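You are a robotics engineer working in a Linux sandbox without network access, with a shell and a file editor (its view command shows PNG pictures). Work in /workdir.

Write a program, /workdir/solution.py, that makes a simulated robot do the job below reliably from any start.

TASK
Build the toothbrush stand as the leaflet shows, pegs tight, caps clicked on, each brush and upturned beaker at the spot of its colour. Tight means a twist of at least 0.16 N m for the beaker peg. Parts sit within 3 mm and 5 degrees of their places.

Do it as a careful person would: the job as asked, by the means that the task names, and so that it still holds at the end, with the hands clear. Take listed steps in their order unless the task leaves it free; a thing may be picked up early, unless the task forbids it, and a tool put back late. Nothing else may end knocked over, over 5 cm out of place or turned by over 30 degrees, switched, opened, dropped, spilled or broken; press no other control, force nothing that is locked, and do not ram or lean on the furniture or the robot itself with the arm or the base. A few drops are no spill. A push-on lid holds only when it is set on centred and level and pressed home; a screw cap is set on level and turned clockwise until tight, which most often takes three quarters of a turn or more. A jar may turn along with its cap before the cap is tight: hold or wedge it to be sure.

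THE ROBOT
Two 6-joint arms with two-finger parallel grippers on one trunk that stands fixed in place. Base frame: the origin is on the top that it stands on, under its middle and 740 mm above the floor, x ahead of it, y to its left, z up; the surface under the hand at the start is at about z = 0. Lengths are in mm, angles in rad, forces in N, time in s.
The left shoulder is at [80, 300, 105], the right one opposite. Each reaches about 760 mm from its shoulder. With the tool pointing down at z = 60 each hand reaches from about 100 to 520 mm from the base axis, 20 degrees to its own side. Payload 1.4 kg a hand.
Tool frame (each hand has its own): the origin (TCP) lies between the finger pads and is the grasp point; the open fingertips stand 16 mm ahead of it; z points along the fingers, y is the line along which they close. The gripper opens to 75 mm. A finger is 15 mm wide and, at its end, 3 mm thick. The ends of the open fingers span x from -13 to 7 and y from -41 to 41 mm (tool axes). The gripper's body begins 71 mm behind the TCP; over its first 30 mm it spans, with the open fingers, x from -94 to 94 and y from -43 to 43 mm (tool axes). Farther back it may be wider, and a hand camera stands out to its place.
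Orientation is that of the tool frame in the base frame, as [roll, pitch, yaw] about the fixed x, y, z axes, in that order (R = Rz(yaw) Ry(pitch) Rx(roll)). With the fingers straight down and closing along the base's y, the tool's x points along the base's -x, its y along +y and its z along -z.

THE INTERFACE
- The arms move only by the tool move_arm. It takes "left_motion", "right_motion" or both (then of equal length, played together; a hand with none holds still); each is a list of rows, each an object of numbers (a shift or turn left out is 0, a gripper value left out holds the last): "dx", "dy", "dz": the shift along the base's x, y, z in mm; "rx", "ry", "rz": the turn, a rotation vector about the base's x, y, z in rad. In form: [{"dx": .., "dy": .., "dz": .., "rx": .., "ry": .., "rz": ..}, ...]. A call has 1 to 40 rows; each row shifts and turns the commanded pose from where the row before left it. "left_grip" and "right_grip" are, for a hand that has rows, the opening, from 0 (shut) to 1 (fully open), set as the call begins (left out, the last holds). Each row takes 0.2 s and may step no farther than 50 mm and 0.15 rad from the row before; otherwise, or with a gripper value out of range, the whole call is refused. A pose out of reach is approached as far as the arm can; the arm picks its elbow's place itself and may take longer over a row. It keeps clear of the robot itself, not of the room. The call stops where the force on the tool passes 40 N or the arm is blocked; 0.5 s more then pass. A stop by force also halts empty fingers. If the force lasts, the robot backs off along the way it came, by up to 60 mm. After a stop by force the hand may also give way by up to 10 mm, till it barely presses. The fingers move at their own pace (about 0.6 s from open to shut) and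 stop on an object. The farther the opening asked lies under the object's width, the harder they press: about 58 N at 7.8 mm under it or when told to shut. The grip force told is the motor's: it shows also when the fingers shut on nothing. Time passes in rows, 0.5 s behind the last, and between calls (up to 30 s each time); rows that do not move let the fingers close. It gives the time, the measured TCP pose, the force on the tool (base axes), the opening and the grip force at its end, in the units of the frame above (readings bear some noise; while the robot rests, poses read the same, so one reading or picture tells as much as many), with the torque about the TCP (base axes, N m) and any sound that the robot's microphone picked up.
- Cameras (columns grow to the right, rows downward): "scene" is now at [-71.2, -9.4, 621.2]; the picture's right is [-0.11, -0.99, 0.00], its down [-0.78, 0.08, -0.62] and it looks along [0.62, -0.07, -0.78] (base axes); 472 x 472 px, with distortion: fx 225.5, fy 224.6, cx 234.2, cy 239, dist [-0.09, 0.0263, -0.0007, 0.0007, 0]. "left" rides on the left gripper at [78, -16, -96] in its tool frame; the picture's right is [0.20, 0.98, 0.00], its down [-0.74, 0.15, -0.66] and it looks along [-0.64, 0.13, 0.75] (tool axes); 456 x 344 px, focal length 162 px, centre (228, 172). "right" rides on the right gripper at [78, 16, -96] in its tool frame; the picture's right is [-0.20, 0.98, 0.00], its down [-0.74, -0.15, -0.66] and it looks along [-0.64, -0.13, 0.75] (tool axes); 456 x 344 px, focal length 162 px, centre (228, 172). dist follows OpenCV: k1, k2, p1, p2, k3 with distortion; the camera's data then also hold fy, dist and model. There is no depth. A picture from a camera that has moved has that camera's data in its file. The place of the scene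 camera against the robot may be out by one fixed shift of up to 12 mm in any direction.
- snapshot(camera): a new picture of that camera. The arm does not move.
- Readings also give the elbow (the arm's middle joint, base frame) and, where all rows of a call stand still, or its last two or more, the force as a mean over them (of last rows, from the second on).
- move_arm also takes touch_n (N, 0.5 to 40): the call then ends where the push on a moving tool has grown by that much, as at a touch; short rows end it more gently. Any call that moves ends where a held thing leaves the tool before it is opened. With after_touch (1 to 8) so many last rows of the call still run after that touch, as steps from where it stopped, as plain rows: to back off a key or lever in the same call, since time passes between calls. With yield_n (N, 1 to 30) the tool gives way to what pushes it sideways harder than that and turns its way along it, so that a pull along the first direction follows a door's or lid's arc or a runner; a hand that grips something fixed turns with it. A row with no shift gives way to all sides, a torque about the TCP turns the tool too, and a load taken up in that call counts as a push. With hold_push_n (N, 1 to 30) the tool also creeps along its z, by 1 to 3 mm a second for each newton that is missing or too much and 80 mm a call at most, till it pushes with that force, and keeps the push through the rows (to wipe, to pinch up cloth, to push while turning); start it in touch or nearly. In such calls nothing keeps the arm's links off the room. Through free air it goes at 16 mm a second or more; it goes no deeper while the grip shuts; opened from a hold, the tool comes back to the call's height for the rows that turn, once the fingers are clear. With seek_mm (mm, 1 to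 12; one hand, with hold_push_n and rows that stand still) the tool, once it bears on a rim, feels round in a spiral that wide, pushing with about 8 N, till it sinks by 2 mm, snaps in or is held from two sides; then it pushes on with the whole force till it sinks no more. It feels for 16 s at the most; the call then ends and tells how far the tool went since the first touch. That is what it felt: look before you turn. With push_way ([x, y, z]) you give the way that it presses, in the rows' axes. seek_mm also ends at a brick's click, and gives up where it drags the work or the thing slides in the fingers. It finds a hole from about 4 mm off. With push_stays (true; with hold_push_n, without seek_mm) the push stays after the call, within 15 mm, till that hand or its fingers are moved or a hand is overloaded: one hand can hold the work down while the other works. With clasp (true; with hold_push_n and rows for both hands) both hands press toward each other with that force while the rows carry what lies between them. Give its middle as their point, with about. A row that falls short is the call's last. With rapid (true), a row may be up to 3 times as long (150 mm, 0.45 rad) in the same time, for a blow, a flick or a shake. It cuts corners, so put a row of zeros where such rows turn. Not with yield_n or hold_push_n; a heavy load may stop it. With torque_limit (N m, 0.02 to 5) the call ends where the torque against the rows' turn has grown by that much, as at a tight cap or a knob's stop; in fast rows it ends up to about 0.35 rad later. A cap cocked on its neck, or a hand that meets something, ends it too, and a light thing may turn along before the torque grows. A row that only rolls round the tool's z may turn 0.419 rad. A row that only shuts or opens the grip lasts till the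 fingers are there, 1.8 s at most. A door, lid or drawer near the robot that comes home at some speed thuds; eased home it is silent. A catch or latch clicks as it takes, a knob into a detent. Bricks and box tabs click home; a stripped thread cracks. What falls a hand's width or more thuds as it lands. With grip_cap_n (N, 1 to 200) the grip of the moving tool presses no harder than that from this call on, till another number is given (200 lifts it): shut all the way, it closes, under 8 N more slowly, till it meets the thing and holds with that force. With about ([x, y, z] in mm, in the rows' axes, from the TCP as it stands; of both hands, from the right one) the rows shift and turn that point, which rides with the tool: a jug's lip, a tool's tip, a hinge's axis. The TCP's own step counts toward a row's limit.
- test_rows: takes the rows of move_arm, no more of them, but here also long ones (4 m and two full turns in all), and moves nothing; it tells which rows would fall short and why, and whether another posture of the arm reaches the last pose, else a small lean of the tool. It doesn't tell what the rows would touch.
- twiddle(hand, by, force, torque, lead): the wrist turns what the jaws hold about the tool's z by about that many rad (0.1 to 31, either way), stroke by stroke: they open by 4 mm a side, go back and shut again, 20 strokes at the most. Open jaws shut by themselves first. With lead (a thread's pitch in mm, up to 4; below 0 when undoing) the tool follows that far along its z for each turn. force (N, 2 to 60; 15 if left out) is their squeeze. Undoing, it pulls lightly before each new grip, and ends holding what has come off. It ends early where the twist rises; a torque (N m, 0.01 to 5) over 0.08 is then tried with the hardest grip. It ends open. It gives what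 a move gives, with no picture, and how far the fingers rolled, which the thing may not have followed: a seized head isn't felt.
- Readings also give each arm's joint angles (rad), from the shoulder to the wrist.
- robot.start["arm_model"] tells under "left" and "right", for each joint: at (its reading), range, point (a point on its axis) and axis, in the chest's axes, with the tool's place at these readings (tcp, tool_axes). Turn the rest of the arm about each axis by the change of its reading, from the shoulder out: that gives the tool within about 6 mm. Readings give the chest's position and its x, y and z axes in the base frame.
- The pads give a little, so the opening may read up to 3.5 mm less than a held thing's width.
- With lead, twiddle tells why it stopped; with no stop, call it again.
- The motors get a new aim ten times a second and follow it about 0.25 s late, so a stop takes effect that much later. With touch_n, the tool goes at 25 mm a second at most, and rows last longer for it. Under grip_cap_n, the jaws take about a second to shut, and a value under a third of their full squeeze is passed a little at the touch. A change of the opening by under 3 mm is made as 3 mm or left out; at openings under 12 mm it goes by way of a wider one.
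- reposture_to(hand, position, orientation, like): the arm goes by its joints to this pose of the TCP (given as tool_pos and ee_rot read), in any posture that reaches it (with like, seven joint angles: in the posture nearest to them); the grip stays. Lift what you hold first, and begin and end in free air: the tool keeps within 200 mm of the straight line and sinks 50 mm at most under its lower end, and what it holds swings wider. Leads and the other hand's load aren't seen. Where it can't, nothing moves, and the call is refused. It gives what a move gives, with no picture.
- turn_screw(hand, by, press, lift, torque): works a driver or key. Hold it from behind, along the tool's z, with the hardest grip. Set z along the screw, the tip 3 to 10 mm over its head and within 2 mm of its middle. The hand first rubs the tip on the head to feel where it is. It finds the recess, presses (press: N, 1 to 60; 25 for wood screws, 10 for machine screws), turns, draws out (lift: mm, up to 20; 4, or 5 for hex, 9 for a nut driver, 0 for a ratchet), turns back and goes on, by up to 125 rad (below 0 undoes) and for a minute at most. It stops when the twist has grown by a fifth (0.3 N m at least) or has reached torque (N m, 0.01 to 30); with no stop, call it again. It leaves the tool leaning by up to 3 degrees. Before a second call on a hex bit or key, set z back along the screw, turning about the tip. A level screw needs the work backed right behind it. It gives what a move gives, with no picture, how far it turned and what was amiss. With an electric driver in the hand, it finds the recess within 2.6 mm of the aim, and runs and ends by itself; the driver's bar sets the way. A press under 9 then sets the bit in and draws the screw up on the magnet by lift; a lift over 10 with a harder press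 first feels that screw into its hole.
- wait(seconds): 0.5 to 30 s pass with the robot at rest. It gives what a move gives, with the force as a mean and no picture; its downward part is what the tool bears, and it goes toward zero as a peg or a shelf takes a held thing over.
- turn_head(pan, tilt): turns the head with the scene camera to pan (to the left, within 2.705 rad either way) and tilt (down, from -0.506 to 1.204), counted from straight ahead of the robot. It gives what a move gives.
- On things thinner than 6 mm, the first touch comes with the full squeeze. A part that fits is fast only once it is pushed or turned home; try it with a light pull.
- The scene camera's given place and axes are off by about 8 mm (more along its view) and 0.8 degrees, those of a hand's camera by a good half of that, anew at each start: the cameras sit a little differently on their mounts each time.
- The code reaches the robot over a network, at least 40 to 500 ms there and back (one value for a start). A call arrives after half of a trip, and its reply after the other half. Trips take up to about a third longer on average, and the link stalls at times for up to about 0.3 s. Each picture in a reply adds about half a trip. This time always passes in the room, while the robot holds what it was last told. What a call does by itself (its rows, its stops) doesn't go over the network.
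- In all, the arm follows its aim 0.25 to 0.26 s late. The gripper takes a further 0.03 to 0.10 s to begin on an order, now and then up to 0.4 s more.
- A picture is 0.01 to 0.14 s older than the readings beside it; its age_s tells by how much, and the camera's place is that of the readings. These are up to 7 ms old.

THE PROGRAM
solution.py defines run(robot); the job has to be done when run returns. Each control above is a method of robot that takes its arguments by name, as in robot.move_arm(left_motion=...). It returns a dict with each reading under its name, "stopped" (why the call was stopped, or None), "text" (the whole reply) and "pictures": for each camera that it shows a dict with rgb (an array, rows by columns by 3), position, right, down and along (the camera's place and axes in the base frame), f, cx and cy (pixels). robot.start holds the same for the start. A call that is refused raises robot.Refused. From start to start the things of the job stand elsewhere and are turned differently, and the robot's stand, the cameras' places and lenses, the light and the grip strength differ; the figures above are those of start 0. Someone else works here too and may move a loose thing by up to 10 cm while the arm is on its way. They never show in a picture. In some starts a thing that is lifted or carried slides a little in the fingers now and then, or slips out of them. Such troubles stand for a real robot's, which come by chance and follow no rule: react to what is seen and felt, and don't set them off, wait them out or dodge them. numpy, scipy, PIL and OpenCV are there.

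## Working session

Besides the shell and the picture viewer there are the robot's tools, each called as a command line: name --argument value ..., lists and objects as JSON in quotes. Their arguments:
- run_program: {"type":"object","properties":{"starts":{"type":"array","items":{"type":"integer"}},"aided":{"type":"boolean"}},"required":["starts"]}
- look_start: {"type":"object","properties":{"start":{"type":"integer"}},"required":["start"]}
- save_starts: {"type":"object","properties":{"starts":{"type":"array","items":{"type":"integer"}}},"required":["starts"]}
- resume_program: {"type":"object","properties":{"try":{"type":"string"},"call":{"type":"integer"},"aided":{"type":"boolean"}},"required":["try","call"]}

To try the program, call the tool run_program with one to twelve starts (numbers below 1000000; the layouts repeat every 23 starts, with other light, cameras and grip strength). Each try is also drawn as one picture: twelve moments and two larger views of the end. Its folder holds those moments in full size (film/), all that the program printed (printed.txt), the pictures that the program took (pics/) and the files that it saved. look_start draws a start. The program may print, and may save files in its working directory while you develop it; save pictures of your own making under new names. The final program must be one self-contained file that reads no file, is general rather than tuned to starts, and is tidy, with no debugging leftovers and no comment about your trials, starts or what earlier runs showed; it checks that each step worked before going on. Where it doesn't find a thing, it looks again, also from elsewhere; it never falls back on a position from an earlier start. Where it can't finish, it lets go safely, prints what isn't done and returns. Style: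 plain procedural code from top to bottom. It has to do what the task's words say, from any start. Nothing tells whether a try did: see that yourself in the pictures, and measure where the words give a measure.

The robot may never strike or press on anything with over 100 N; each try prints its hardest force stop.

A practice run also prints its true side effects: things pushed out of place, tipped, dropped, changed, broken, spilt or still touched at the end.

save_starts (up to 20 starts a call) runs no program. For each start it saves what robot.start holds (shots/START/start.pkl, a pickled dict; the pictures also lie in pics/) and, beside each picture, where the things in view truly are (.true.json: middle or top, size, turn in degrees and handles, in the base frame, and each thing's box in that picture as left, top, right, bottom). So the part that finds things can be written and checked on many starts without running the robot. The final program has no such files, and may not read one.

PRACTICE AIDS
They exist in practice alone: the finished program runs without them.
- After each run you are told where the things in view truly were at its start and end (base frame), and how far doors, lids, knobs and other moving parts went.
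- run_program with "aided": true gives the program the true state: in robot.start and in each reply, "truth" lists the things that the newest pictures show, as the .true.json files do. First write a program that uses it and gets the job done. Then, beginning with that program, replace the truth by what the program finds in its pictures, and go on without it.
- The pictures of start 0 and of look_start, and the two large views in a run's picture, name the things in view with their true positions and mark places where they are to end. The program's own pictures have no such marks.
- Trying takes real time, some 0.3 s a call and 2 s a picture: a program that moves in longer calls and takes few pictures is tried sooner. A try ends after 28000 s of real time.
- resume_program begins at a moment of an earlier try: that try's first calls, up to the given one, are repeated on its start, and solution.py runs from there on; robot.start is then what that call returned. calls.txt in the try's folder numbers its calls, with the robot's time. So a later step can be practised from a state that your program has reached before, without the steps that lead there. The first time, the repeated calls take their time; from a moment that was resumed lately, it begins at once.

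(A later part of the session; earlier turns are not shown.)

View /workdir/v/st.png

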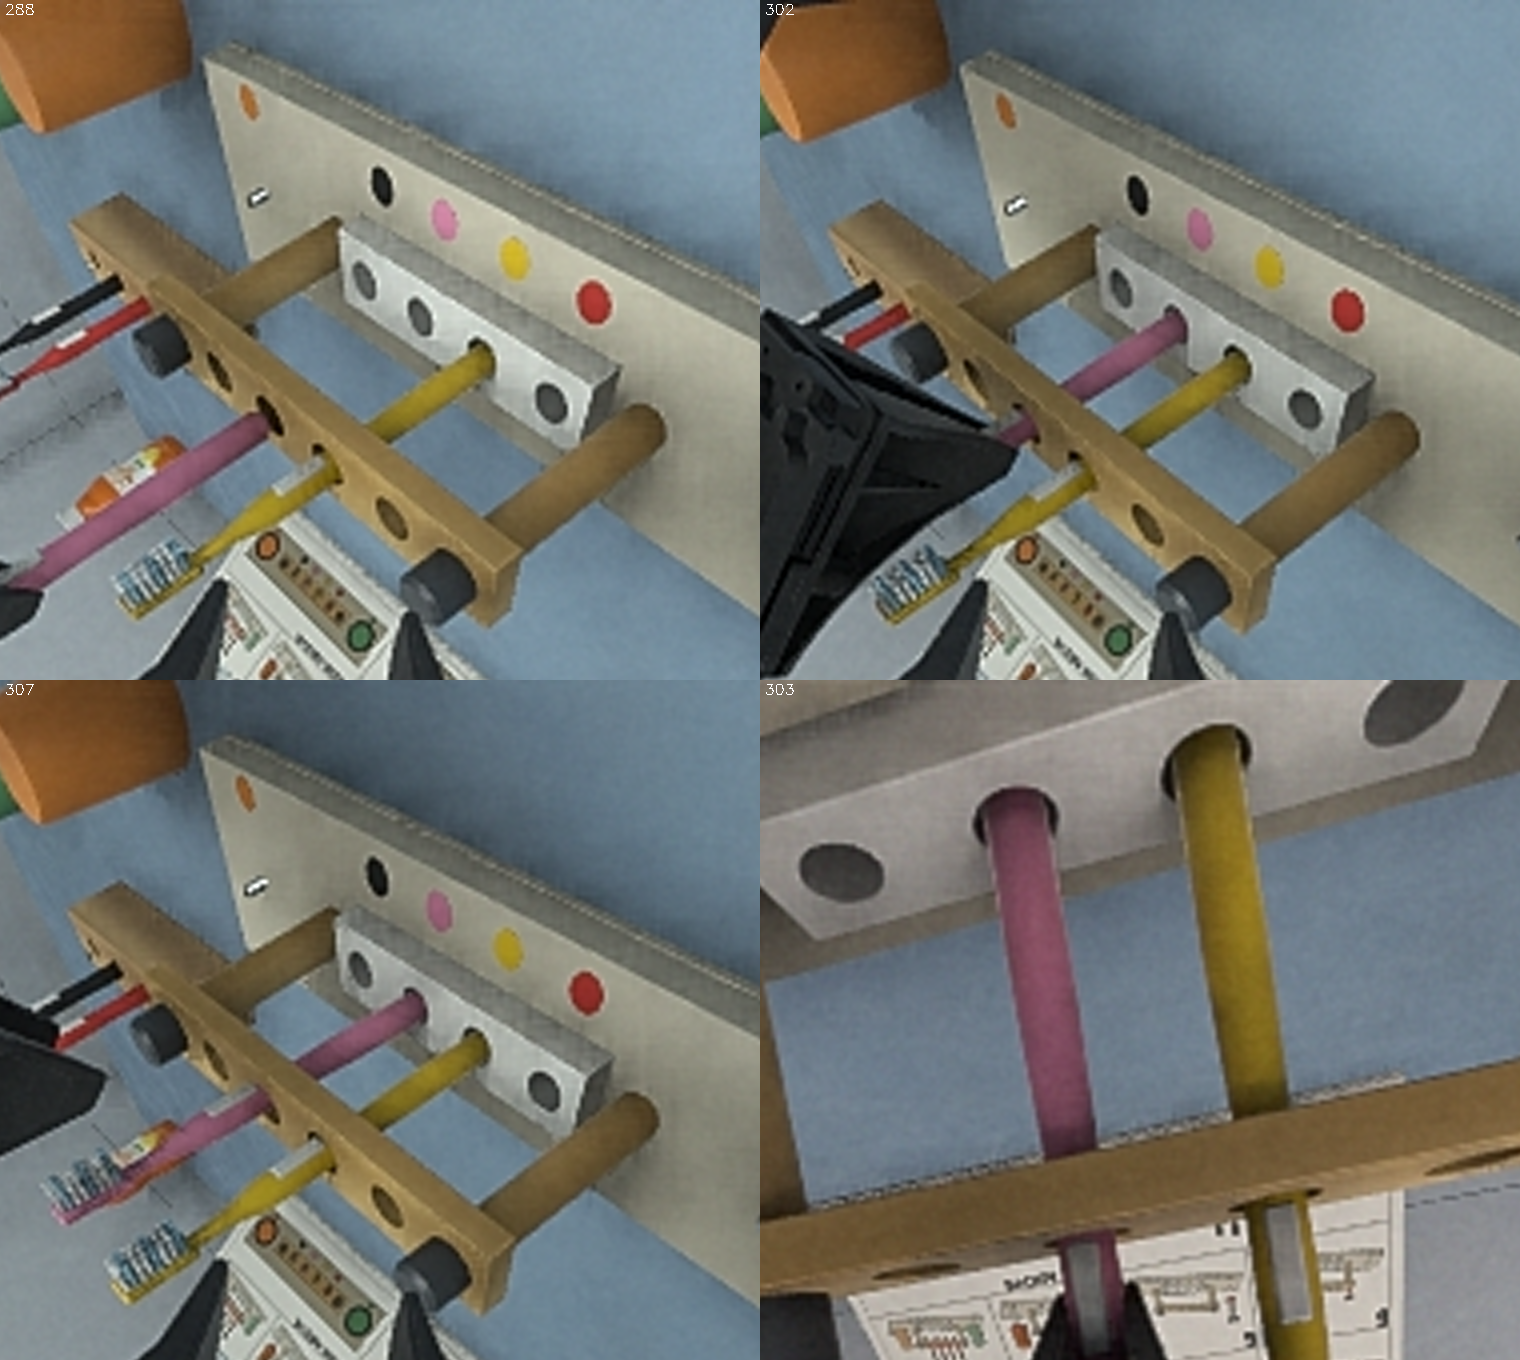

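```bash
cd /workdir/dev; export OMP_NUM_THREADS=1; python - <<'E'
from st import *
ims=[]
for run,n in (('027_start1',285),('027_start1',289),('027_start1',292),('027_start1',293),('027_start1',221),('027_start1',222),('027_start1',217),('027_start1',283)):
    v,first=restore('/workdir/runs/%s/st_%04d.pkl'%(run,n));t=first[0]
    p=S.pixels_of(v,S.expected(t,v)[0][:3,3]);x,y=p.round().astype(int)
    im=np.pad(v.rgb.astype(np.uint8),((60,60),(60,60),(0,0)))[np.clip(y+35,0,400):np.clip(y+35,0,400)+50,np.clip(x+35,0,500):np.clip(x+35,0,500)+50]
    ims.append(cv2.resize(im,(350,350),interpolation=cv2.INTER_CUBIC))
cv2.imwrite('/workdir/v/st.png',np.vstack([np.hstack(ims[:4]),np.hstack(ims[4:])])[...,::-1])
E
ls /workdir/v/*.png | head -50
```

```text
/workdir/v/a.png
/workdir/v/b.png
/workdir/v/m0.png
/workdir/v/m1.png
/workdir/v/s0.png
/workdir/v/s1.png
/workdir/v/servo.png
/workdir/v/st.png
/workdir/v/st1.png
```

View /workdir/v/st.png

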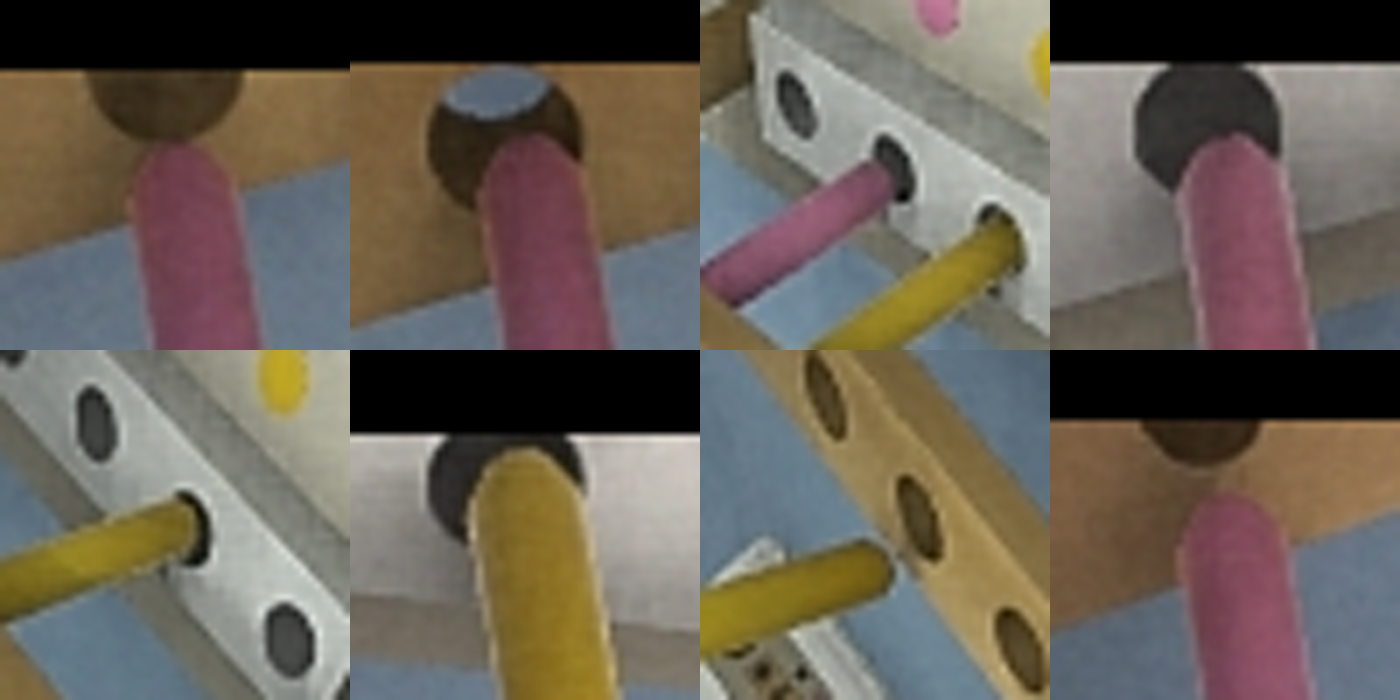

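```bash
cd /workdir/dev; export OMP_NUM_THREADS=1; cat dims2.py; python - <<'E'
from st import *
import re
for run in ('027_start1','027_start3','027_start5','027_start8'):
    L=open('/workdir/runs/%s/log.txt'%run).read().split('\n')
    for i,l in enumerate(L):
        if l.startswith('move brush'):
            ns=[int(re.match(r'#(\d+)',x).group(1)) for x in L[i:i+14] if x.startswith('#')]
            held=next(j for j in range(i,i+14) if L[j].startswith('    gap'))
            n=[int(re.match(r'#(\d+)',x).group(1)) for x in L[i:held] if x.startswith('#')][-1]
            v,first=restore('/workdir/runs/%s/st_%04d.pkl'%(run,n));t=first[0];S.study(v,first)
            if t.support.name!='rack': continue
            f=S.named('foot')[0];r=t.support
            print(run,n,t.paint,'vs foot',S.untwist(np.linalg.inv(f.pose)@t.pose)[3:].round(3),'rack yaw',S.untwist(np.linalg.inv(f.pose)@r.pose)[5].round(3),'in rack',(np.linalg.inv(r.pose)@t.pose)[:3,3].round(1),'sd',np.sqrt(np.diag(S.world.covariance)[t.slot])[3:].round(3))
E
```

```text
from st import *
import dims
m=S
def mk(p): return [m.cone(0,0,p.z0,p.z1,p.d0,p.d1,'smooth'),m.cone(0,0,p.z1,p.h,p.d1,p.d2,'smooth')]
dims.builders=lambda m:{'beaker':(dict(z0=.3,z1=83,h=86,d0=55.8,d1=46.5,d2=41),mk)}
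P={}
files=[f for r in('018_start3','018_start5','026_start1','026_start2','026_start4','026_start6') for f in sorted(glob.glob('/workdir/runs/%s/st_*.pkl'%r))]
data=[]
for f in files:
    try: st,(cam,pic),first=pickle.load(open(f,'rb'))
    except Exception: continue
    if cam=='scene' or int(f[-8:-4])<28: continue
    B=[t for t in st['things'] if t.name=='beaker' and t.pose is not None]
    eye=np.array(pic['position'])
    if any(t.holder or (t.place is None and not t.handled and np.linalg.norm(t.pose[:3,3]-eye)<330) for t in B): data.append(f)
print(len(data))
for it in range(3):
    acc={};dims.cache={};d={**dims.builders(m)['beaker'][0],**P.get('beaker',{})};m.KINDS['beaker'].solids=mk(m.Bag(**d))
    for f in data:
        v,first=restore(f)
        for t in m.world.things:
            if t.name!='beaker' and t.pose is not None and (t.name=='foot' or any(t is x for x in first)): m.track(t,v)
        for t in m.named('beaker'):
            if t.pose is None or not (t.holder is v.arm or (not t.handled and np.linalg.norm(t.pose[:3,3]-m.eye_of(v)[0][:3,3])<330)): continue
            if not t.holder: t.pose=m.shift(*t.pose[:2,3])
            pose=m.expected(t,v)[0];s=m.fit(v,m.stage(v),t,pose,np.diag([2,2,2,.02,.02,1e-6]))
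            if not m.convincing(s) or s.share<.3: continue
            a={};dims.gather(m,[],[(t,v,s)],a,P)
            for e in a.get('beaker',[]):
                e['id']=(f,t.paint);e['T']=m.adjoint(np.linalg.inv(t.pose))*[3,.4,3,.005,.05,.005] if t.holder else np.diag([3,3,.4,.001,.001,1e-6])
                e['p0']=m.untwist(np.linalg.inv(s.pose)@pose)
                acc.setdefault('beaker',[]).append(e)
    P['beaker']=dims.solve('beaker',acc['beaker'],d,np.array([.2,3,.15,1,3,3]))
  look right rack6/2 brus9/1 brus9/1 brus8/1 brus9/1
027_start1 204 yellow vs foot [-0.02 -0.   -0.07] rack yaw 3.136 in rack [-60.9   4.    3.6] sd [0.01 0.01 0.01]
  look right foot9/1 rack10/0 hold10/0 post10/0 post9/0 brus8/2 brid10/1 dish9/0 peg9/0 cap7/0 cap9/0
  look right leaf9/3 rack9/1 brus9/1 brus!5/1 brus9/0
027_start1 279 pink vs foot [-0.01  0.   -0.06] rack yaw 3.135 in rack [59.7  0.4  4.2] sd [0.   0.   0.02]
  look right foot8/2 leaf9/2 post10/1 post9/0 brus9/1 brus7/1 brid8/1 dish9/1 cap8/2
  look right leaf9/3 rack9/1 brus6/1 brus9/1
027_start1 344 red vs foot [-0.01 -0.   -0.05] rack yaw 3.135 in rack [19.6  0.2  4.1] sd [0.   0.   0.01]
  look right leaf10/0 rack9/1 brus9/1
027_start1 376 dark vs foot [-0.01  0.   -0.04] rack yaw 3.134 in rack [-19.8   0.2   4.1] sd [0.   0.   0.01]
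  look right foot9/1 leaf10/2 post9/1 post7/0 brus10/1 brus9/1 brus9/1 brus9/1 brid8/1 dish9/1 cap8/1
  look right leaf9/0 rack9/2 brus9/1 brus9/0 brus!4/1 brus9/1
027_start3 187 pink vs foot [-0.01  0.01 -0.07] rack yaw 3.135 in rack [60.1  0.7  4.2] sd [0.01 0.   0.02]
  look right leaf9/0 rack9/1 brus!5/1 brus9/0 brus9/1
027_start3 225 red vs foot [-0.01  0.   -0.09] rack yaw 3.134 in rack [19.6 -0.1  4. ] sd [0.01 0.   0.02]
  look right leaf10/0 rack9/1 brus9/0 brus9/1
027_start3 266 dark vs foot [-0.    0.   -0.08] rack yaw 3.133 in rack [-20.2  -0.5   4.1] sd [0.01 0.   0.01]
  look right leaf10/0 rack9/2 brus7/2
027_start3 304 yellow vs foot [-0.04 -0.05 -0.28] rack yaw 3.134 in rack [-60.7   1.3   4.2] sd [0.01 0.   0.01]
  look left foot9/1 rack10/1 hold9/1 post9/0 post9/0 brus8/1 brus7/2 brus9/1 brus8/1 brid9/1 dish9/1 peg8/0 cap9/0 cap7/1
  look right leaf9/1 rack9/1 brus9/1 brus9/1 brus!5/1 brus9/1
027_start5 240 pink vs foot [-0.01 -0.   -0.01] rack yaw -0.006 in rack [-59.5   0.4   4.3] sd [0.01 0.   0.02]
  look right foot8/2 rack10/1 hold9/1 post9/0 post9/0 brus9/1 brus9/0 brus6/1 brus10/0 brid9/1 dish9/1 cap9/0 cap!5/0
  look left foot8/1 rack10/0 hold9/0 post10/0 post10/0 brus9/1 brus!5/0 brid9/0 dish10/1 cap8/0 cap9/0
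    shifted brush [-2.15 -0.75 -1.07  0.01 -0.01  0.08]
  look right leaf9/0 rack9/3 brus!6/2 brus9/1 brus9/1
027_start5 330 red vs foot [-0.01  0.   -0.07] rack yaw -0.007 in rack [-19.5   0.1   3.9] sd [0.01 0.   0.02]
  look right leaf10/0 rack9/1 brus9/1 brus9/1
027_start5 371 dark vs foot [ 0.04  0.02 -0.21] rack yaw -0.009 in rack [19.4  1.3  4. ] sd [0.01 0.   0.01]
  look right leaf10/0 rack9/2 brus6/2
027_start5 416 yellow vs foot [ 0.01  0.02 -0.26] rack yaw -0.009 in rack [58.8  0.2  4.1] sd [0.01 0.   0.01]
  look right foot9/1 leaf9/2 hold7/0 post!8/0 post8/1 brus8/1 brus6/2 brus6/1 brid9/1 dish10/1 cap!5/0
  look right leaf10/0 rack10/2 brus9/2 brus9/0 brus!4/1 brus9/1
027_start8 212 pink vs foot [-0.01  0.   -0.06] rack yaw 3.136 in rack [59.7  0.3  3.8] sd [0.01 0.   0.02]
  look right foot8/1 leaf10/1 rack10/1 hold10/0 post9/0 post10/0 brus9/0 brus9/0 brus6/1 brus10/0 brid10/1 dish9/1 beak10/1 cap9/0 cap6/0
  look left foot9/1 rack9/0 hold9/0 post10/1 post10/0 brus9/1 brus!5/1 brus9/0 brid9/1 dish9/1 cap9/0 cap7/1
  look right leaf10/1 rack9/1 brus6/2 brus9/0 brus9/1 beak9/1
027_start8 309 red vs foot [ 0.    0.01 -0.06] rack yaw 3.136 in rack [19.4 -0.1  4.1] sd [0.01 0.   0.01]
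  look right rack9/2 brus7/2 brus8/1 beak9/0
027_start8 345 yellow vs foot [-0.01  0.   -0.05] rack yaw 3.135 in rack [-59.9   0.3   3.9] sd [0.01 0.   0.01]
  look right rack9/1 brus9/2 beak10/0 beak10/0
027_start8 387 dark vs foot [-0.01  0.   -0.06] rack yaw 3.135 in rack [-20.2  -0.    4.1] sd [0.   0.   0.01]
    shifted bridge [-1.45  0.11 -0.08  0.01  0.    0.01]
  look right foot10/1 leaf9/0 rack9/2 post9/1 post10/0 brus8/1 brus8/2 brus8/1 brus9/1 brid9/0 dish9/1 cap8/1 cap7/1
  look left foot9/1 rack9/1 hold9/0 post9/0 post10/0 brus9/1 brus!6/1 brus7/2 brus9/1 brid9/1 dish8/0 cap8/1 cap8/1
```

```bash
cd /workdir/dev; cat dims.py; export OMP_NUM_THREADS=1; python - <<'E'
from st import *
ims=[]
for run,n in (('027_start1',277),('027_start1',342),('027_start3',223),('027_start8',307)):
    try: v,first=restore('/workdir/runs/%s/st_%04d.pkl'%(run,n))
    except Exception as e: print(e);continue
    S.study(v,first)
    ims.append(overlay(S,v,4)[:880,480:1320])
cv2.imwrite('/workdir/v/st.png',np.vstack([np.hstack(ims[:2]),np.hstack(ims[2:])])[...,::-1])
E
```

```text
from h import *
import os,t2
from scipy.spatial import cKDTree
def builders(m):
    box,cone,disc,patch,loft=m.box,m.cone,m.disc,m.patch,m.loft
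    B={}
    B['foot']=(dict(top=20,L=360,W=90,rl=141.7,rw=33.6,b1=18,b2=54,by=-32,bd=14,sx=86.3,sw=12.9,cx=145.6,cy=-36.5,cd=13),lambda p:[box(0,0,0,p.top,p.L,p.W),patch(0,0,p.top,p.rl,p.rw)]+[disc(x,p.by,p.top,p.bd) for x in(-p.b2,-p.b1,p.b1,p.b2)]+[s for k in(-1,1) for s in(patch(k*p.sx,0,p.top,p.sw,p.sw),disc(k*p.cx,p.cy,p.top,p.cd),cone(k*p.cx,0,p.top,31,6,6,'blind'))])
    B['holder']=(dict(h=20,L=110,W=40),lambda p:[box(0,0,0,p.h,p.L,p.W)])
    B['rack']=(dict(h=50,L=170,W=36),lambda p:[box(0,0,0,p.h,p.L,p.W)])
    B['dish']=(dict(h=19,L=140,W=32,b1=18,b2=54,d=17),lambda p:[box(0,0,0,p.h,p.L,p.W)]+[disc(x,0,p.h,p.d) for x in(-p.b2,-p.b1,p.b1,p.b2)])
    B['bridge']=(dict(h=12,L=204,W=34,b1=18,b2=54,d=19,sx=86.3,sd=11),lambda p:[box(0,0,0,p.h,p.L,p.W)]+[disc(x,0,p.h,p.d) for x in(-p.b2,-p.b1,p.b1,p.b2)]+[disc(x,0,p.h,p.sd) for x in(-p.sx,p.sx)])
    B['post']=(dict(z1=13,z2=93,z3=115,d=19,pd=10),lambda p:[box(0,0,0,p.z1,12,12),cone(0,0,p.z1,p.z2,p.d,p.d),cone(0,0,p.z2,p.z3,p.pd,p.pd)])
    B['cap']=(dict(h=17,d0=21,d1=21),lambda p:[cone(0,0,0,p.h,p.d0,p.d1)])
    B['peg']=(dict(z1=12,z2=83,z3=95,d0=26,d1=11,d2=35),lambda p:[cone(0,0,0,p.z1,p.d0,p.d0),cone(0,0,p.z1,p.z2,p.d1,p.d1),cone(0,0,p.z2,p.z3,p.d2,p.d2)])
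    B['beaker']=(dict(h=86,d0=56,d1=47),lambda p:[cone(0,0,0,p.h,p.d0,p.d1)])
    B['brush']=(dict(d=12,z1=130,z2=155,dn=5,w=12,t=4.5,l0=98,l1=118,lw=7),lambda p:[cone(0,0,0,p.z1,p.d,p.d,'smooth'),cone(0,0,p.z1,p.z2,p.d,p.dn,'smooth'),box(0,0,p.z2,185,p.w,p.t,'smooth'),box(0,-7,157,183,11,10,'blind'),box(0,-6.3,p.l0,p.l1,p.lw,.04,'mark')])
    def hand(p,gap):
        m.FINGER_CUTS=[(p.z0,p.f0,p.b0,p.t0),(0,p.f1,p.b1,p.t1),(-15,p.f2,p.b2,p.t2),(-35,p.f3,p.b3,p.t3),(-62,7,-70,24)];return m.hand_solids(gap)
    B['hand']=(dict(z0=15,f0=6,b0=4,t0=1.5,f1=7,b1=-8,t1=4.5,f2=7,b2=-20,t2=9,f3=7,b3=-35,t3=17),hand)
    return B
def apply(m,P):
    for k,(d,f) in builders(m).items():
        p=m.Bag(**{**d,**P.get(k,{})})
        if k=='hand': f(p,75)
        else: m.KINDS[k].solids=f(p)
def replay6(m,run,start):
    st=pickle.load(open(f'shots/{start}/start.pkl','rb'));m.set_up(m.Bag(start=st));W=m.world
    v=m.view_of('scene',st['pictures']['scene']);m.map_table(v);ent=[];views=[]
    f=W.things[0];m.believe(f,m.shift(258,-60)@m.turn(2,-np.pi/2) if start in(0,3,8,11) else 0,np.eye(6)*1e-5)
    f.pose=None;m.search(f,v)
    for t in W.things[1:]:
        if t.name not in('leaflet','post','brush','rack'): m.search(t,v)
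    for e in pickle.load(open(run+'/log.pkl','rb')):
        if e[0]=='go':
            for a in W.arms:
                if a.side==e[1]: a.aim=m.solve(a.shoulder,e[2])
                a.gap=e[4][a.side+'_finger_gap'];m.note_joints(a,m.solve(a.shoulder,m.pose_in(e[4],a.side)))
        else:
            v=m.view_of(e[1],e[3]['pictures'][e[1]]);views.append(v)
            for t in W.things:
                if t.pose is not None and m.track(t,v): ent.append((t,v,t.sighting))
    return views,ent
def gather(m,views,ent,acc,P):
    B=builders(m)
    ent=[(t,v,s.best,s) for t,v,s in ent if v.arm]
    for v in views[8::3]+views[-6:]:
        if v.arm: ent.append((v.hands[v.arm.side],v,np.linalg.inv(v.arm.mount.pose),None))
    for t,v,pose,s in ent:
        if t.name not in B: continue
        d,f=B[t.name];d={**d,**P.get(t.name,{})};mk=(lambda dd:f(m.Bag(**dd),t.gap)) if t.name=='hand' else (lambda dd:f(m.Bag(**dd)))
        if s is None: e=m.visible_edges(v,m.stage(v),t,pose)
        else: e=s.edges;pose=s.pose
        if len(e.points)<10: continue
        off,found=m.match_edges(v,t.paint,e,2.5);A=m.edge_slopes(v,e,pose)
        key=(t.name,getattr(t,'gap',0))
        if key not in cache: cache[key]=[mk(d)]+[mk({**d,k:d[k]+.05}) for k in d]
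        S=cache[key];base=S[0];J=np.zeros((len(off),len(d)))
        # each edge point as a blend of its edge's two corners
        A0=np.concatenate([x.corners[x.edges[:,0]] for x in base if x.role!='blind']);B0=np.concatenate([x.corners[x.edges[:,1]] for x in base if x.role!='blind'])
        w=np.clip(((e.points[:,None]-A0)*(B0-A0)).sum(2)/((B0-A0)**2).sum(1),0,1);k=np.linalg.norm(A0+w[...,None]*(B0-A0)-e.points[:,None],axis=2).argmin(1);w=w[np.arange(len(k)),k][:,None]
        for j,sol in enumerate(S[1:]):
            A1=np.concatenate([x.corners[x.edges[:,0]] for x in sol if x.role!='blind']);B1=np.concatenate([x.corners[x.edges[:,1]] for x in sol if x.role!='blind'])
            J[:,j]=(A[:,:3]*((A1-A0)[k]*(1-w)+(B1-B0)[k]*w)).sum(1)/.05
        p0=m.untwist(np.linalg.inv(pose)@m.expected(t,v)[0]);dist=np.linalg.norm(pose[:3,3])
        c=-pose[:3,3]@pose[:3,:3];G=m.adjoint(m.shift(*c))*[.4,.4,.4,.002,.002,.002]
        acc.setdefault(t.name,[]).append(dict(A=A,J=J,r=off,f=found&(np.abs(off)<2.6),p0=p0,G=G,id=(id(m.world),id(t) if t.name!='hand' else v.arm.side),T=np.diag([.5,.5,.7,.003,.003,.003]) if t.name=='hand' else m.doubt_of(t.pose,2,.05,.03 if t.name in('post','brush') else .001,.03)))
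def solve(name,E,d,sd):
    ids=sorted({e['id'] for e in E},key=str);n=len(d);N=n+6*len(ids);x=np.zeros(N);loc=[np.zeros(6) for e in E]
    for it,sc in enumerate((2,1,.6,.4,.4,.4)):
        H=np.eye(N);H[:n,:n]=np.diag(1/sd**2);g=np.zeros(N);back=[];res=[]
        for i,e in enumerate(E):
            k=n+6*ids.index(e['id']);D=np.zeros((len(e['r']),N));D[:,:n]=e['J'];D[:,k:k+6]=e['A']@e['T'];L=e['A']@e['G'];r=e['r']-e['A']@e['p0']
            mis=r-D@x-L@loc[i];w=e['f']/(1+(mis/sc)**2)/.5**2;res.append(mis[e['f']])
            Hl=np.linalg.inv(L.T*w@L+np.eye(6));C=D.T*w@L;H+=D.T*w@D-C@Hl@C.T;g+=D.T*w@r-C@Hl@(L.T*w@r);back.append((Hl,L.T*w@r,C))
        x=np.linalg.solve(H,g);loc=[Hl@(b-C.T@x) for Hl,b,C in back]
    s=np.sqrt(np.diag(np.linalg.inv(H)))[:n]
    new={k:round(float(d[k]+x[j]),2) for j,k in enumerate(d)}
    print(name,len(E),'mad %.2f'%np.median(np.abs(np.concatenate(res))),' '.join(f'{k}={new[k]}({s[j]:.2f})' for j,k in enumerate(d)))
    return new
if __name__=='__main__':
  P=json.load(open('dev/dims.json')) if os.path.exists('dev/dims.json') else {}
  for it in range(int(sys.argv[1])):
    acc={};keep=[]
    for run in sys.argv[2].split(','):
        m=load();apply(m,P);cache={};keep.append(m.world)
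        views,ent=t2.replay(m,verbose=False) if run=='7' else replay6(m,f'runs/006_start{run}',int(run))
        gather(m,views,ent,acc,P)
        for v in views: v.maps=v.light=v.colours=v.rgb=None
        print(run,[(m.untwist(np.linalg.inv(a.shoulder)@a.base.pose)*[1,1,1,1e3,1e3,1e3]).round() for a in m.world.arms])
    for k,E in acc.items():
        d={**builders(m)[k][0],**P.get(k,{})};fix={'foot':('top','L','b2'),'dish':'hLW','bridge':'hLW','post':('z3','z1'),'peg':('z3',),'beaker':('h',),'cap':('h',)}.get(k,())
        P[k]=solve(k,E,d,np.array([(.001 if k=='foot' else .15) if q in fix else 3 for q in d]))
    json.dump(P,open('dev/dims.json','w'))
  look right leaf9/2 rack9/1 brus10/0 brus9/1 brus9/0
  look right leaf9/2 rack9/1 brus9/0 brus10/0 beak10/0
  look right leaf9/0 rack9/1 brus9/0 brus9/0 brus10/0
  look right rack9/2 brus9/1 brus9/0 brus9/0 beak10/0 beak9/1
```

View /workdir/v/st.png

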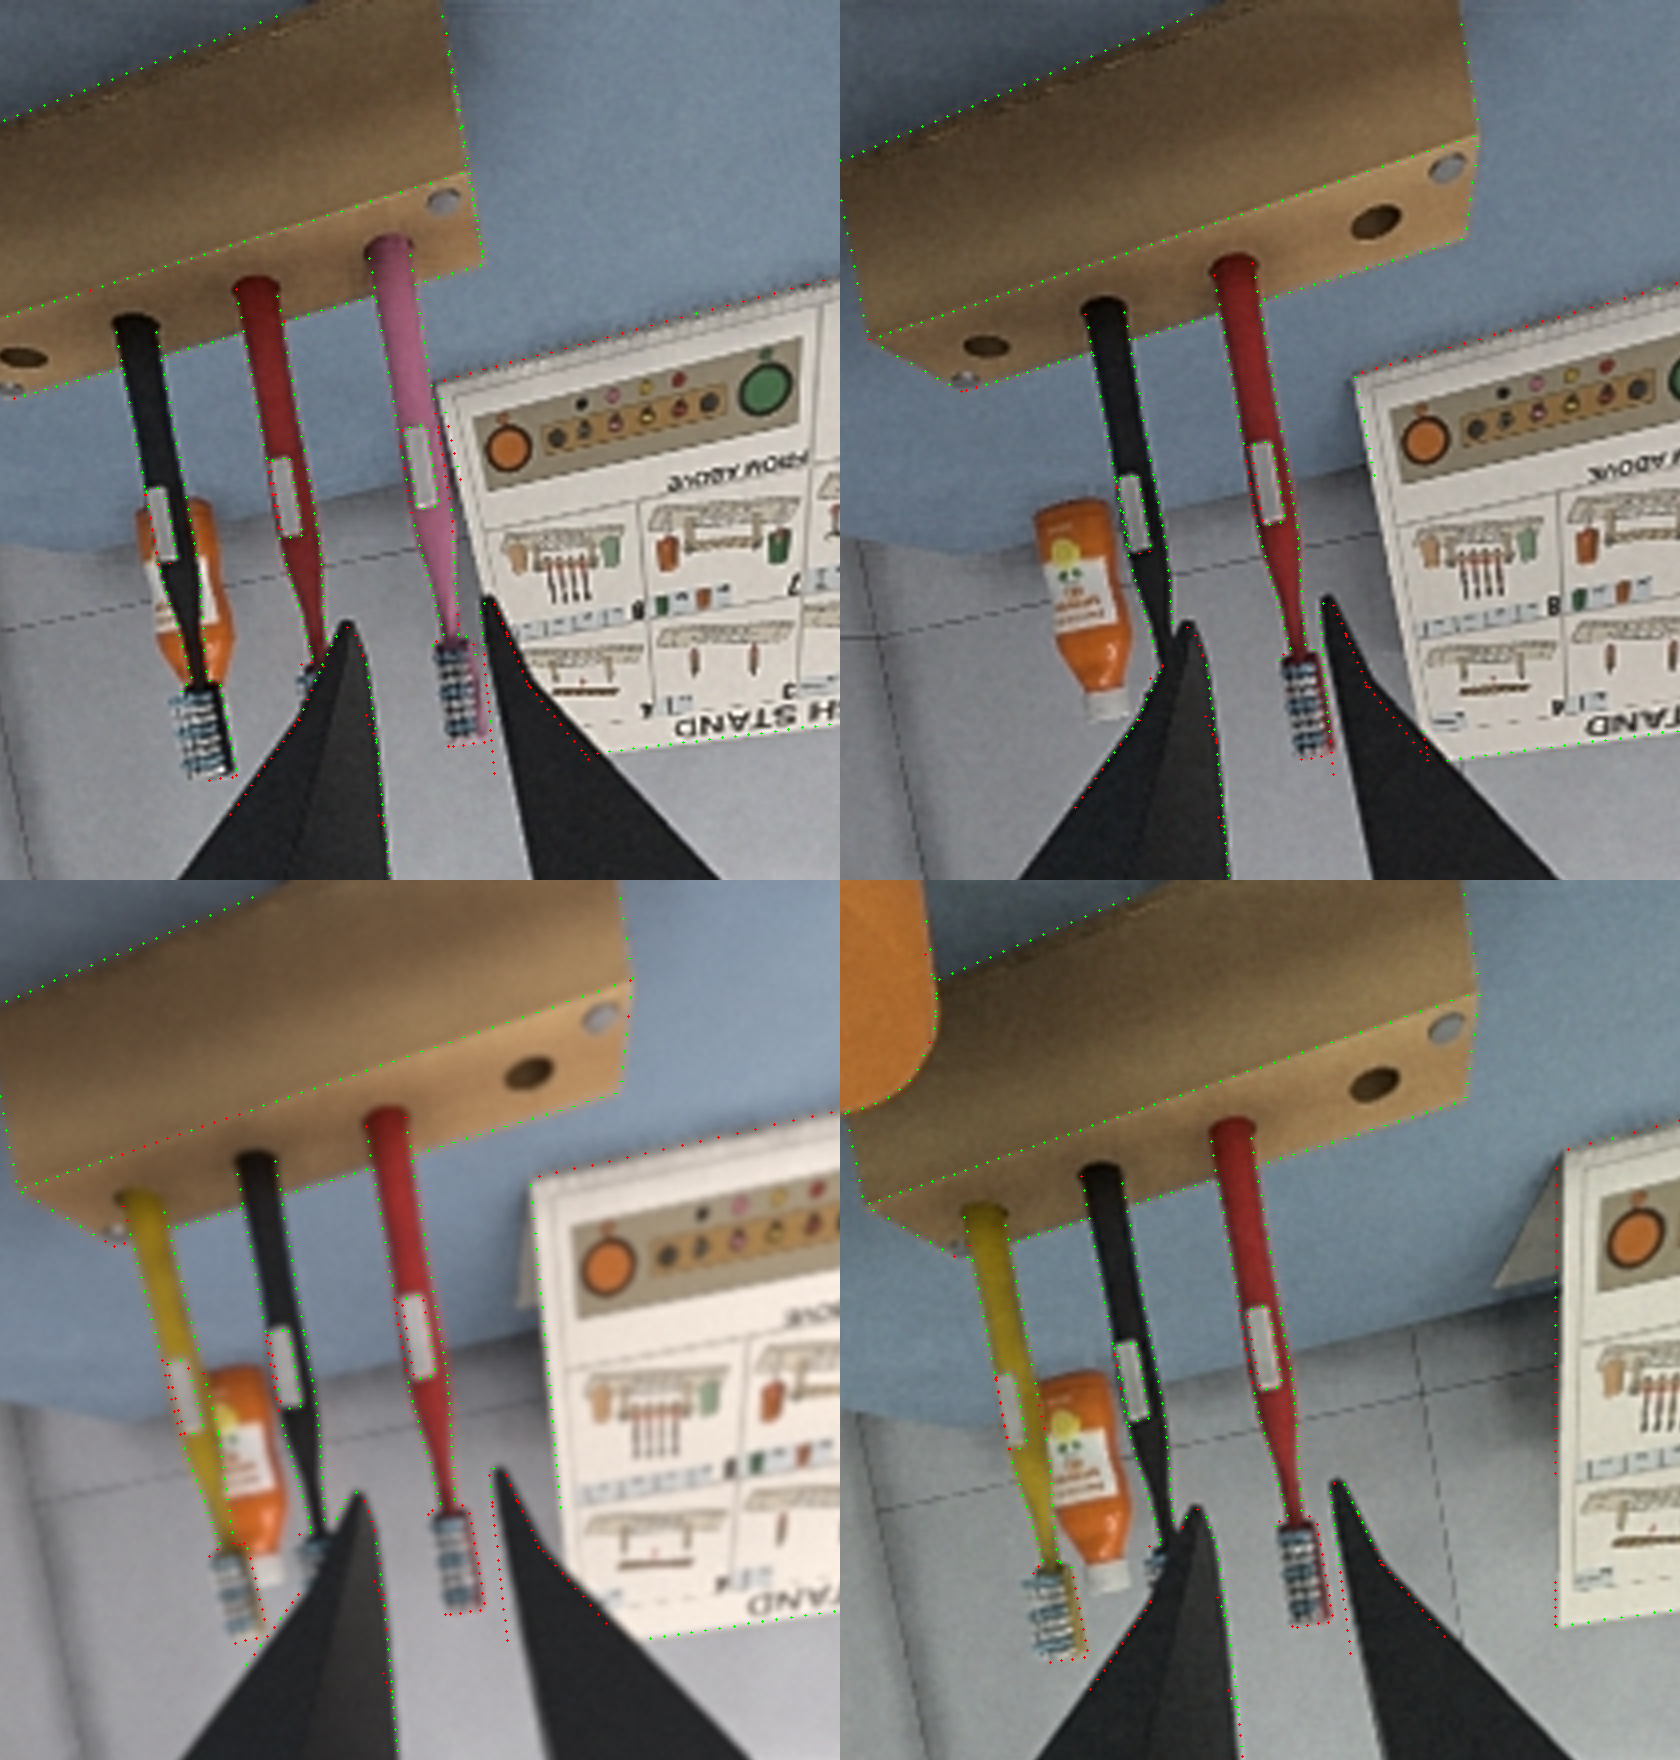

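```bash
cd /workdir/dev; export OMP_NUM_THREADS=1; cat > dims3.py <<'E'
from st import *
import dims
m=S
def mk(p): return [m.cone(0,0,p.zt,96,p.d,p.d,'smooth'),m.cone(0,0,p.z0,p.zt,p.d0,p.d,'smooth'),m.faint(m.cone(0,0,96,p.z1,p.d,p.d,'smooth')),m.cone(0,0,p.z1,p.z2,p.d,p.dn,'smooth'),
   m.faint(m.box(0,p.hy,p.z2,p.top,p.w,p.t,'smooth')),m.box(0,-7,157,183,10,10,'blind'),m.faint(m.box(0,-(p.p0+p.p1)/2,p.l0,p.l1,p.lw,p.p1-p.p0,'mark'))]
dims.builders=lambda m:{'brush':(dict(z0=0,zt=7,d0=7,d=11.2,z1=119,z2=154.5,dn=4,hy=0,top=185,w=10.5,t=3.5,p0=4.9,p1=6.3,l0=96.5,l1=118.5,lw=5.5),mk)}
P={};data=[]
for r in (1,3,5,8):
  for f in sorted(glob.glob('/workdir/runs/027_start%d/st_*.pkl'%r)):
    st,(cam,pic),first=pickle.load(open(f,'rb'))
    if cam=='scene' or int(f[-8:-4])<28: continue
    if first and first[0].name=='brush': data.append((r,f))
print(len(data))
OFF={1:['yellow'],3:['yellow'],5:['yellow','dark'],8:[]}
for it in range(3):
    acc={};dims.cache={};d={**dims.builders(m)['brush'][0],**P.get('brush',{})};m.KINDS['brush'].solids=mk(m.Bag(**d))
    for r,f in data:
        v,first=restore(f)
        for t in m.world.things:
            if t.name in('foot','rack','bridge','dish') and t.pose is not None: m.track(t,v)
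        for t in m.named('brush'):
            if t.pose is None: continue
            true=not t.handled and t.paint not in OFF[r]
            if true:
                R=t.support.pose;t.pose=m.pose_of(R[:3,:3]@m.turn(2,np.pi*(R[:3,0]@m.named('foot')[0].pose[:3,0]<0))[:3,:3],m.carry(R,[np.round(m.carry(np.linalg.inv(R),t.pose[:3,3])[0]/20)*20,0,4]))
            pose=m.expected(t,v)[0]
            if np.linalg.norm(m.carry(pose,[0,0,100]))>300: continue
            s=m.fit(v,m.stage(v),t,pose,np.diag([2,2,2,.02,.02,.05]))
            if not m.convincing(s) or s.share<.25: continue
            a={};dims.gather(m,[],[(t,v,s)],a,P)
            for e in a.get('brush',[]):
                e['id']=(f,t.paint) if not true else (r,t.paint)
                e['T']=m.adjoint(np.linalg.inv(t.pose))@np.diag([2,.4,2,.005,.03,.005]) if t.holder else np.diag([.4,.4,.3,.002,.002,.003]) if true else np.diag([2,2,.6,.03,.03,.1])
                if t.holder: e['T']=m.root_of(e['T']@e['T'].T+np.diag([0,0,0,0,0,.1])**2)
                e['p0']=m.untwist(np.linalg.inv(s.pose)@pose)
                acc.setdefault('brush',[]).append(e)
    P['brush']=dims.solve('brush',acc['brush'],d,np.array([2,3,3,1,3,3,2,1,2,2,2,.7,1,2,2,2]))
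E
time python dims3.py | grep -v "shifted\|moved"
```

```text
Still running in the background as job /tmp/bash_jobs.1000/7209666ed270 (pid 2480).
```

```bash
top -b -n1 | head -12; cat /tmp/bash_jobs.1000/7209666ed270/stdout /tmp/bash_jobs.1000/7209666ed270/stderr
```

```text
top - 04:13:45 up  1:47,  0 users,  load average: 1.02, 1.10, 0.92
Tasks: 84 total, 2 running, 82 sleep, 0 d-sleep, 0 stopped, 0 zombie
%Cpu(s): 42.9 us, 11.9 sy,  0.0 ni, 42.9 id,  0.0 wa,  0.0 hi,  0.0 si,  2.4 st 
MiB Mem :   3984.7 total,   3122.9 free,    835.3 used,    256.0 buff/cache     
MiB Swap:      0.0 total,      0.0 free,      0.0 used.   3149.4 avail Mem 

  PID USER      PR  NI    VIRT    RES    SHR S  %CPU  %MEM     TIME+ COMMAND
 2483 agent     20   0  880436 580492  56944 R  93.3  14.2  20:04.05 python3.13
 1325 root      20   0   41396  25404   5548 S   4.9   0.6   1:35.37 python3.13
 2704 agent     20   0    8484   5548   3288 R   4.9   0.1   0:00.01 top
    1 root      10 -10   65964  13280   9900 S   0.0   0.3   0:36.38 process_a+
    2 root      20   0       0      0      0 S   0.0   0.0   0:00.00 kthreadd
```

```bash
kill -- -$(cat /tmp/bash_jobs.1000/7209666ed270/pid); cd /workdir/dev; export OMP_NUM_THREADS=1; python - <<'E'
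s=open('dims.py').read()
a=s.index("            k=n+6*ids.index(e['id']);D=");b=s.index("    s=np.sqrt(np.diag(np.linalg.inv(H)))")
s=s[:a]+'''            k=n+6*ids.index(e['id']);K=np.r_[0:n,k:k+6];D=np.c_[e['J'],e['A']@e['T']];L=e['A']@e['G'];r=e['r']-e['A']@e['p0']
            mis=r-D@x[K]-L@loc[i];w=e['f']/(1+(mis/sc)**2)/.5**2;res.append(mis[e['f']])
            Hl=np.linalg.inv(L.T*w@L+np.eye(6));C=D.T*w@L;H[np.ix_(K,K)]+=D.T*w@D-C@Hl@C.T;g[K]+=D.T*w@r-C@Hl@(L.T*w@r);back.append((Hl,L.T*w@r,C,K))
        x=np.linalg.solve(H,g);loc=[Hl@(b-C.T@x[K]) for Hl,b,C,K in back]
'''+s[b:]
open('dims.py','w').write(s)
E
(python -u dims3.py > ../v/dims3.txt 2>&1 &); cat > t16.py <<'E'
from fake import *
s=int(sys.argv[1]);m,v=truth_world(s);W=m.world;foot=m.named('foot')[0];W.spots=np.eye(6)
for step in m.places()[:5]:
    for (n,p,pl),t in zip(step,m.named(step[0][0])): t.pose=foot.pose@pl;t.place=pl;t.handled=True
W.steps=m.places()[5:6]
print([a.rest for a in W.arms])
for t,pl in m.open_tasks():
    mv=m.choose([(t,pl)]);a=mv.arm;tool=t.pose@mv.grasp;J=m.joints_for(a,tool@m.shift(z=-mv.back))
    print(t.paint,t.pose[:3,3],a.side,np.degrees(mv.tilt),mv.cost,J,m.clearance(a,[J],mv.opening),m.route(a,J,mv.opening))
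    L=np.linspace(a.rest,J,15);print(m.clearance(a,L,mv.opening))
print([(t.name,m.middle_of(t).round()) for t in W.things if t.name in('rack','holder','beaker','leaflet')])
E
python t16.py 22; python t16.py 9
```

```text
[array([ 0.5 , -0.45,  1.5 ,  1.25,  0.  ,  0.  ]), array([ 0.  , -0.45,  1.5 ,  1.25,  0.  ,  0.  ])]
green [-128.   24.    0.] left 29.999999999999996 7.411316857944778 [-2.35 -0.01  1.87  0.97 -0.44 -0.98] [8.32] [[ 0.5  -0.45  1.5   1.25  0.    0.  ]
 [-0.96 -0.52  1.42  1.48  0.58 -1.  ]
 [-2.5  -0.18  1.63  1.48  0.14 -0.9 ]
 [-2.35 -0.01  1.87  0.97 -0.44 -0.98]]
[ 40.    40.    40.    40.    40.    40.    40.    40.    40.    30.08  14.52 -10.73 -47.39 -39.36   8.32]
orange [-60.  91.   0.] left 29.999999999999996 7.122643963535581 [-2.29 -0.47  2.24  0.94 -0.33 -0.67] [13.67] [[ 0.5  -0.45  1.5   1.25  0.    0.  ]
 [-2.03 -0.6   2.03  1.09 -0.3  -0.5 ]
 [-2.29 -0.47  2.24  0.94 -0.33 -0.67]]
[40.   40.   40.   40.   40.   40.   40.   40.   40.   40.   39.6  25.24  5.3  11.13 13.67]
[('leaflet', array([531.,   2., 132.])), ('rack', array([ 64., -99.,  25.])), ('holder', array([490., 309.,  10.])), ('beaker', array([-128.,   24.,   41.])), ('beaker', array([-60.,  91.,  41.]))]
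[array([ 0.5 , -0.45,  1.5 ,  1.25,  0.  ,  0.  ]), array([ 0.  , -0.45,  1.5 ,  1.25,  0.  ,  0.  ])]
green [-112.   25.    0.] right 52.5 13.148121478211962 [2.46 0.03 2.   0.76 0.87 1.16] [19.89] None
[ 40.    40.    29.58  40.    25.65  40.    36.18  18.99   2.81   5.78  -4.03 -50.46 -40.91 -27.65  19.89]
orange [-67. 242.   0.] left -14.999999999999998 12.00327311858619 [-2.38 -0.14  2.05  1.44  0.13 -0.45] [14.97] [[ 0.5  -0.45  1.5   1.25  0.    0.  ]
 [-1.94 -0.46  1.79  1.48  0.06 -1.05]
 [-2.38 -0.14  2.05  1.44  0.13 -0.45]]
[ 40.    40.    40.    40.    40.    40.    40.    40.    31.85  31.99  26.84   4.81 -16.19  10.92  14.97]
[('leaflet', array([462., -48., 132.])), ('rack', array([ 64., -99.,  25.])), ('holder', array([490., 309.,  10.])), ('beaker', array([-112.,   25.,   41.])), ('beaker', array([-67., 242.,  41.]))]
```

```bash
cd /workdir/dev; export OMP_NUM_THREADS=1; cat ../v/dims3.txt | grep -v "shifted\|moved"; python - <<'E'
import sys
from ed import sub
sub('g_plan','''    for count, spread, margin in ((0, 0, 20), (150, 0.15, 20), (300, 0.3, 20), (400, 0.5, 20), (400, 0.15, 12), (500, 0.8, 12),
                                  (500, 0.3, 7)):
        nodes = ends[0] + np.clip(RANDOM.uniform(-0.3, 1.3, (count, 1)), 0, 1) * (ends[1] - ends[0])
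        nodes = np.clip(nodes + spread * (RANDOM.normal(size=(count, 6)) * [0.7, 0.7, 0.7, 1, 1, 1.5] - [0, 0.5, 0.5, 0, 0, 0]),
                        LOWEST, HIGHEST)
        nodes = np.r_[ends, nodes[clear(nodes)]] if count else ends
        costs, checked = travel(nodes[:, None], nodes) + 40, set()
        for _ in range(120):
            before = dijkstra(costs, indices=1, return_predecessors=True)[1]
            if before[0] < 0:
                break
            way = [0]
            while way[-1] != 1:
                way.append(before[way[-1]])
            for a, b in zip(way, way[1:]):
                if (a, b) not in checked and not clear(np.linspace(nodes[a], nodes[b], 2 + int(costs[a, b] / 14))).all():
                    costs[a, b] = costs[b, a] = 0
                    break
                checked.add((a, b))
            else:
                return nodes[way]
    return None
''','''    def passable(one, other):
        return clear(np.linspace(one, other, 5 + int(travel(one, other) / 14))).all()

    for count, spread, margin in ((0, 0, 20), (200, 0.3, 20), (500, 0.6, 20), (700, 0.6, 12), (900, 1.0, 12), (900, 0.6, 7)):
        nodes = ends[0] + np.clip(RANDOM.uniform(-0.3, 1.3, (count, 1)), 0, 1) * (ends[1] - ends[0])
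        strays = RANDOM.normal(size=(count, 6)) * [0.7, 0.7, 0.7, 1, 1, 1.5] - [0, 0.5, 0.3, 0, 0, 0]
        nodes = np.clip(nodes + RANDOM.uniform(0.1, 1, (count, 1)) * spread * strays, LOWEST, HIGHEST)
        nodes = np.r_[ends, nodes[clear(nodes)]] if count else ends
        costs, checked = travel(nodes[:, None], nodes) ** 2 + 1000, set()
        for _ in range(80):
            before = dijkstra(costs, indices=1, return_predecessors=True)[1]
            if before[0] < 0:
                break
            way = [0]
            while way[-1] != 1:
                way.append(before[way[-1]])
            blocked = [(a, b) for a, b in set(zip(way, way[1:])) - checked if not passable(nodes[a], nodes[b])]
            checked.update(zip(way, way[1:]))
            for a, b in blocked:
                costs[a, b] = costs[b, a] = 0
            if not blocked:
                kept = [0]
                while kept[-1] < len(way) - 1:
                    kept.append(next(k for k in range(len(way) - 1, 0, -1)
                                     if k == kept[-1] + 1 or passable(nodes[way[kept[-1]]], nodes[way[k]])))
                return nodes[way][kept]
    return None
''')
E
cat > t16.py <<'E'
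from fake import *
for s in (9,15,22):
 for seed in (0,1,2):
  m,v=truth_world(s);W=m.world;foot=m.named('foot')[0];W.spots=np.eye(6);R=np.random.default_rng(seed*100+s)
  if seed:
    for a in W.arms: a.errors[:6]=R.normal(size=6)*[.008,.012,.02,.04,.015,.04]
  for step in m.places()[:5]:
    for (n,p,pl),t in zip(step,m.named(step[0][0])): t.pose=foot.pose@pl;t.place=pl;t.handled=True
  W.steps=m.places()[5:6];t,pl=m.open_tasks()[0]
  mv=m.choose([(t,pl)]);a=mv.arm;tool=t.pose@mv.grasp;J=m.joints_for(a,tool@m.shift(z=-mv.back));o=[]
  def tr(J,gap):
    for k in range(3):
        t0=time.time();w=m.route(a,J,gap);o.append('%s/%.0fs'%('NO' if w is None else '%d:%d'%(len(w),m.travel(w[1:],w[:-1]).sum()),time.time()-t0))
  tr(J,mv.opening);G=m.goal_of(mv)
  a.joints=m.joints_for(a,m.shift(z=t.joint.lift)@tool);a.held=t;a.move=mv;t.holder=a;t.pose=np.linalg.inv(mv.grasp)
  tr(m.joints_for(a,m.shift(z=mv.joint.lift)@G@mv.grasp),mv.width)
  print(s,seed,a.side,round(np.degrees(mv.tilt)),round(mv.cost,1),J,o,flush=True)
E
timeout 550 python t16.py
```

```text
389
9 0 right 52 13.1 [2.46 0.03 2.   0.76 0.87 1.16] ['5:1427/2s', '6:1433/3s', '6:1377/3s', 'NO/12s', 'NO/12s', 'NO/11s']
9 1 right 52 13.2 [2.47 0.03 2.   0.75 0.87 1.2 ] ['5:1428/3s', '6:1435/3s', '6:1379/3s', 'NO/12s', 'NO/12s', 'NO/12s']
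9 2 right 52 13.2 [2.46 0.04 1.99 0.8  0.9  1.12] ['5:1338/3s', '6:1268/4s', '5:1402/3s', 'NO/11s', 'NO/11s', 'NO/12s']
15 0 left 30 7.0 [-2.37 -0.    1.87  0.88 -0.38 -0.79] ['6:1580/1s', '5:1503/1s', '4:1501/1s', '5:1207/6s', '6:1255/6s', '9:1465/5s']
15 1 left 30 7.0 [-2.38  0.02  1.89  0.84 -0.38 -0.75] ['6:1582/1s', '5:1515/1s', '4:1502/1s', '5:1207/6s', '6:1255/6s', '9:1526/5s']
15 2 left 30 7.0 [-2.38 -0.    1.88  0.87 -0.37 -0.71] ['6:1580/1s', '5:1513/1s', '4:1501/1s', '5:1207/5s', '6:1255/6s', '9:1465/5s']
22 0 left 30 7.4 [-2.35 -0.01  1.87  0.97 -0.44 -0.98] ['6:1543/1s', '5:1396/2s', '5:1524/1s', '6:1238/10s', '6:1279/6s', '6:1254/5s']
22 1 left 30 7.4 [-2.34 -0.01  1.87  0.93 -0.43 -0.98] ['6:1537/1s', '4:1469/3s', '5:1387/1s', '8:1398/3s', '7:1239/7s', '6:1424/4s']
22 2 left 30 7.4 [-2.35 -0.02  1.85  1.03 -0.44 -0.96] ['6:1509/1s', '5:1392/2s', '5:1378/1s', 'NO/10s', '6:1271/6s', '6:1254/6s']
```

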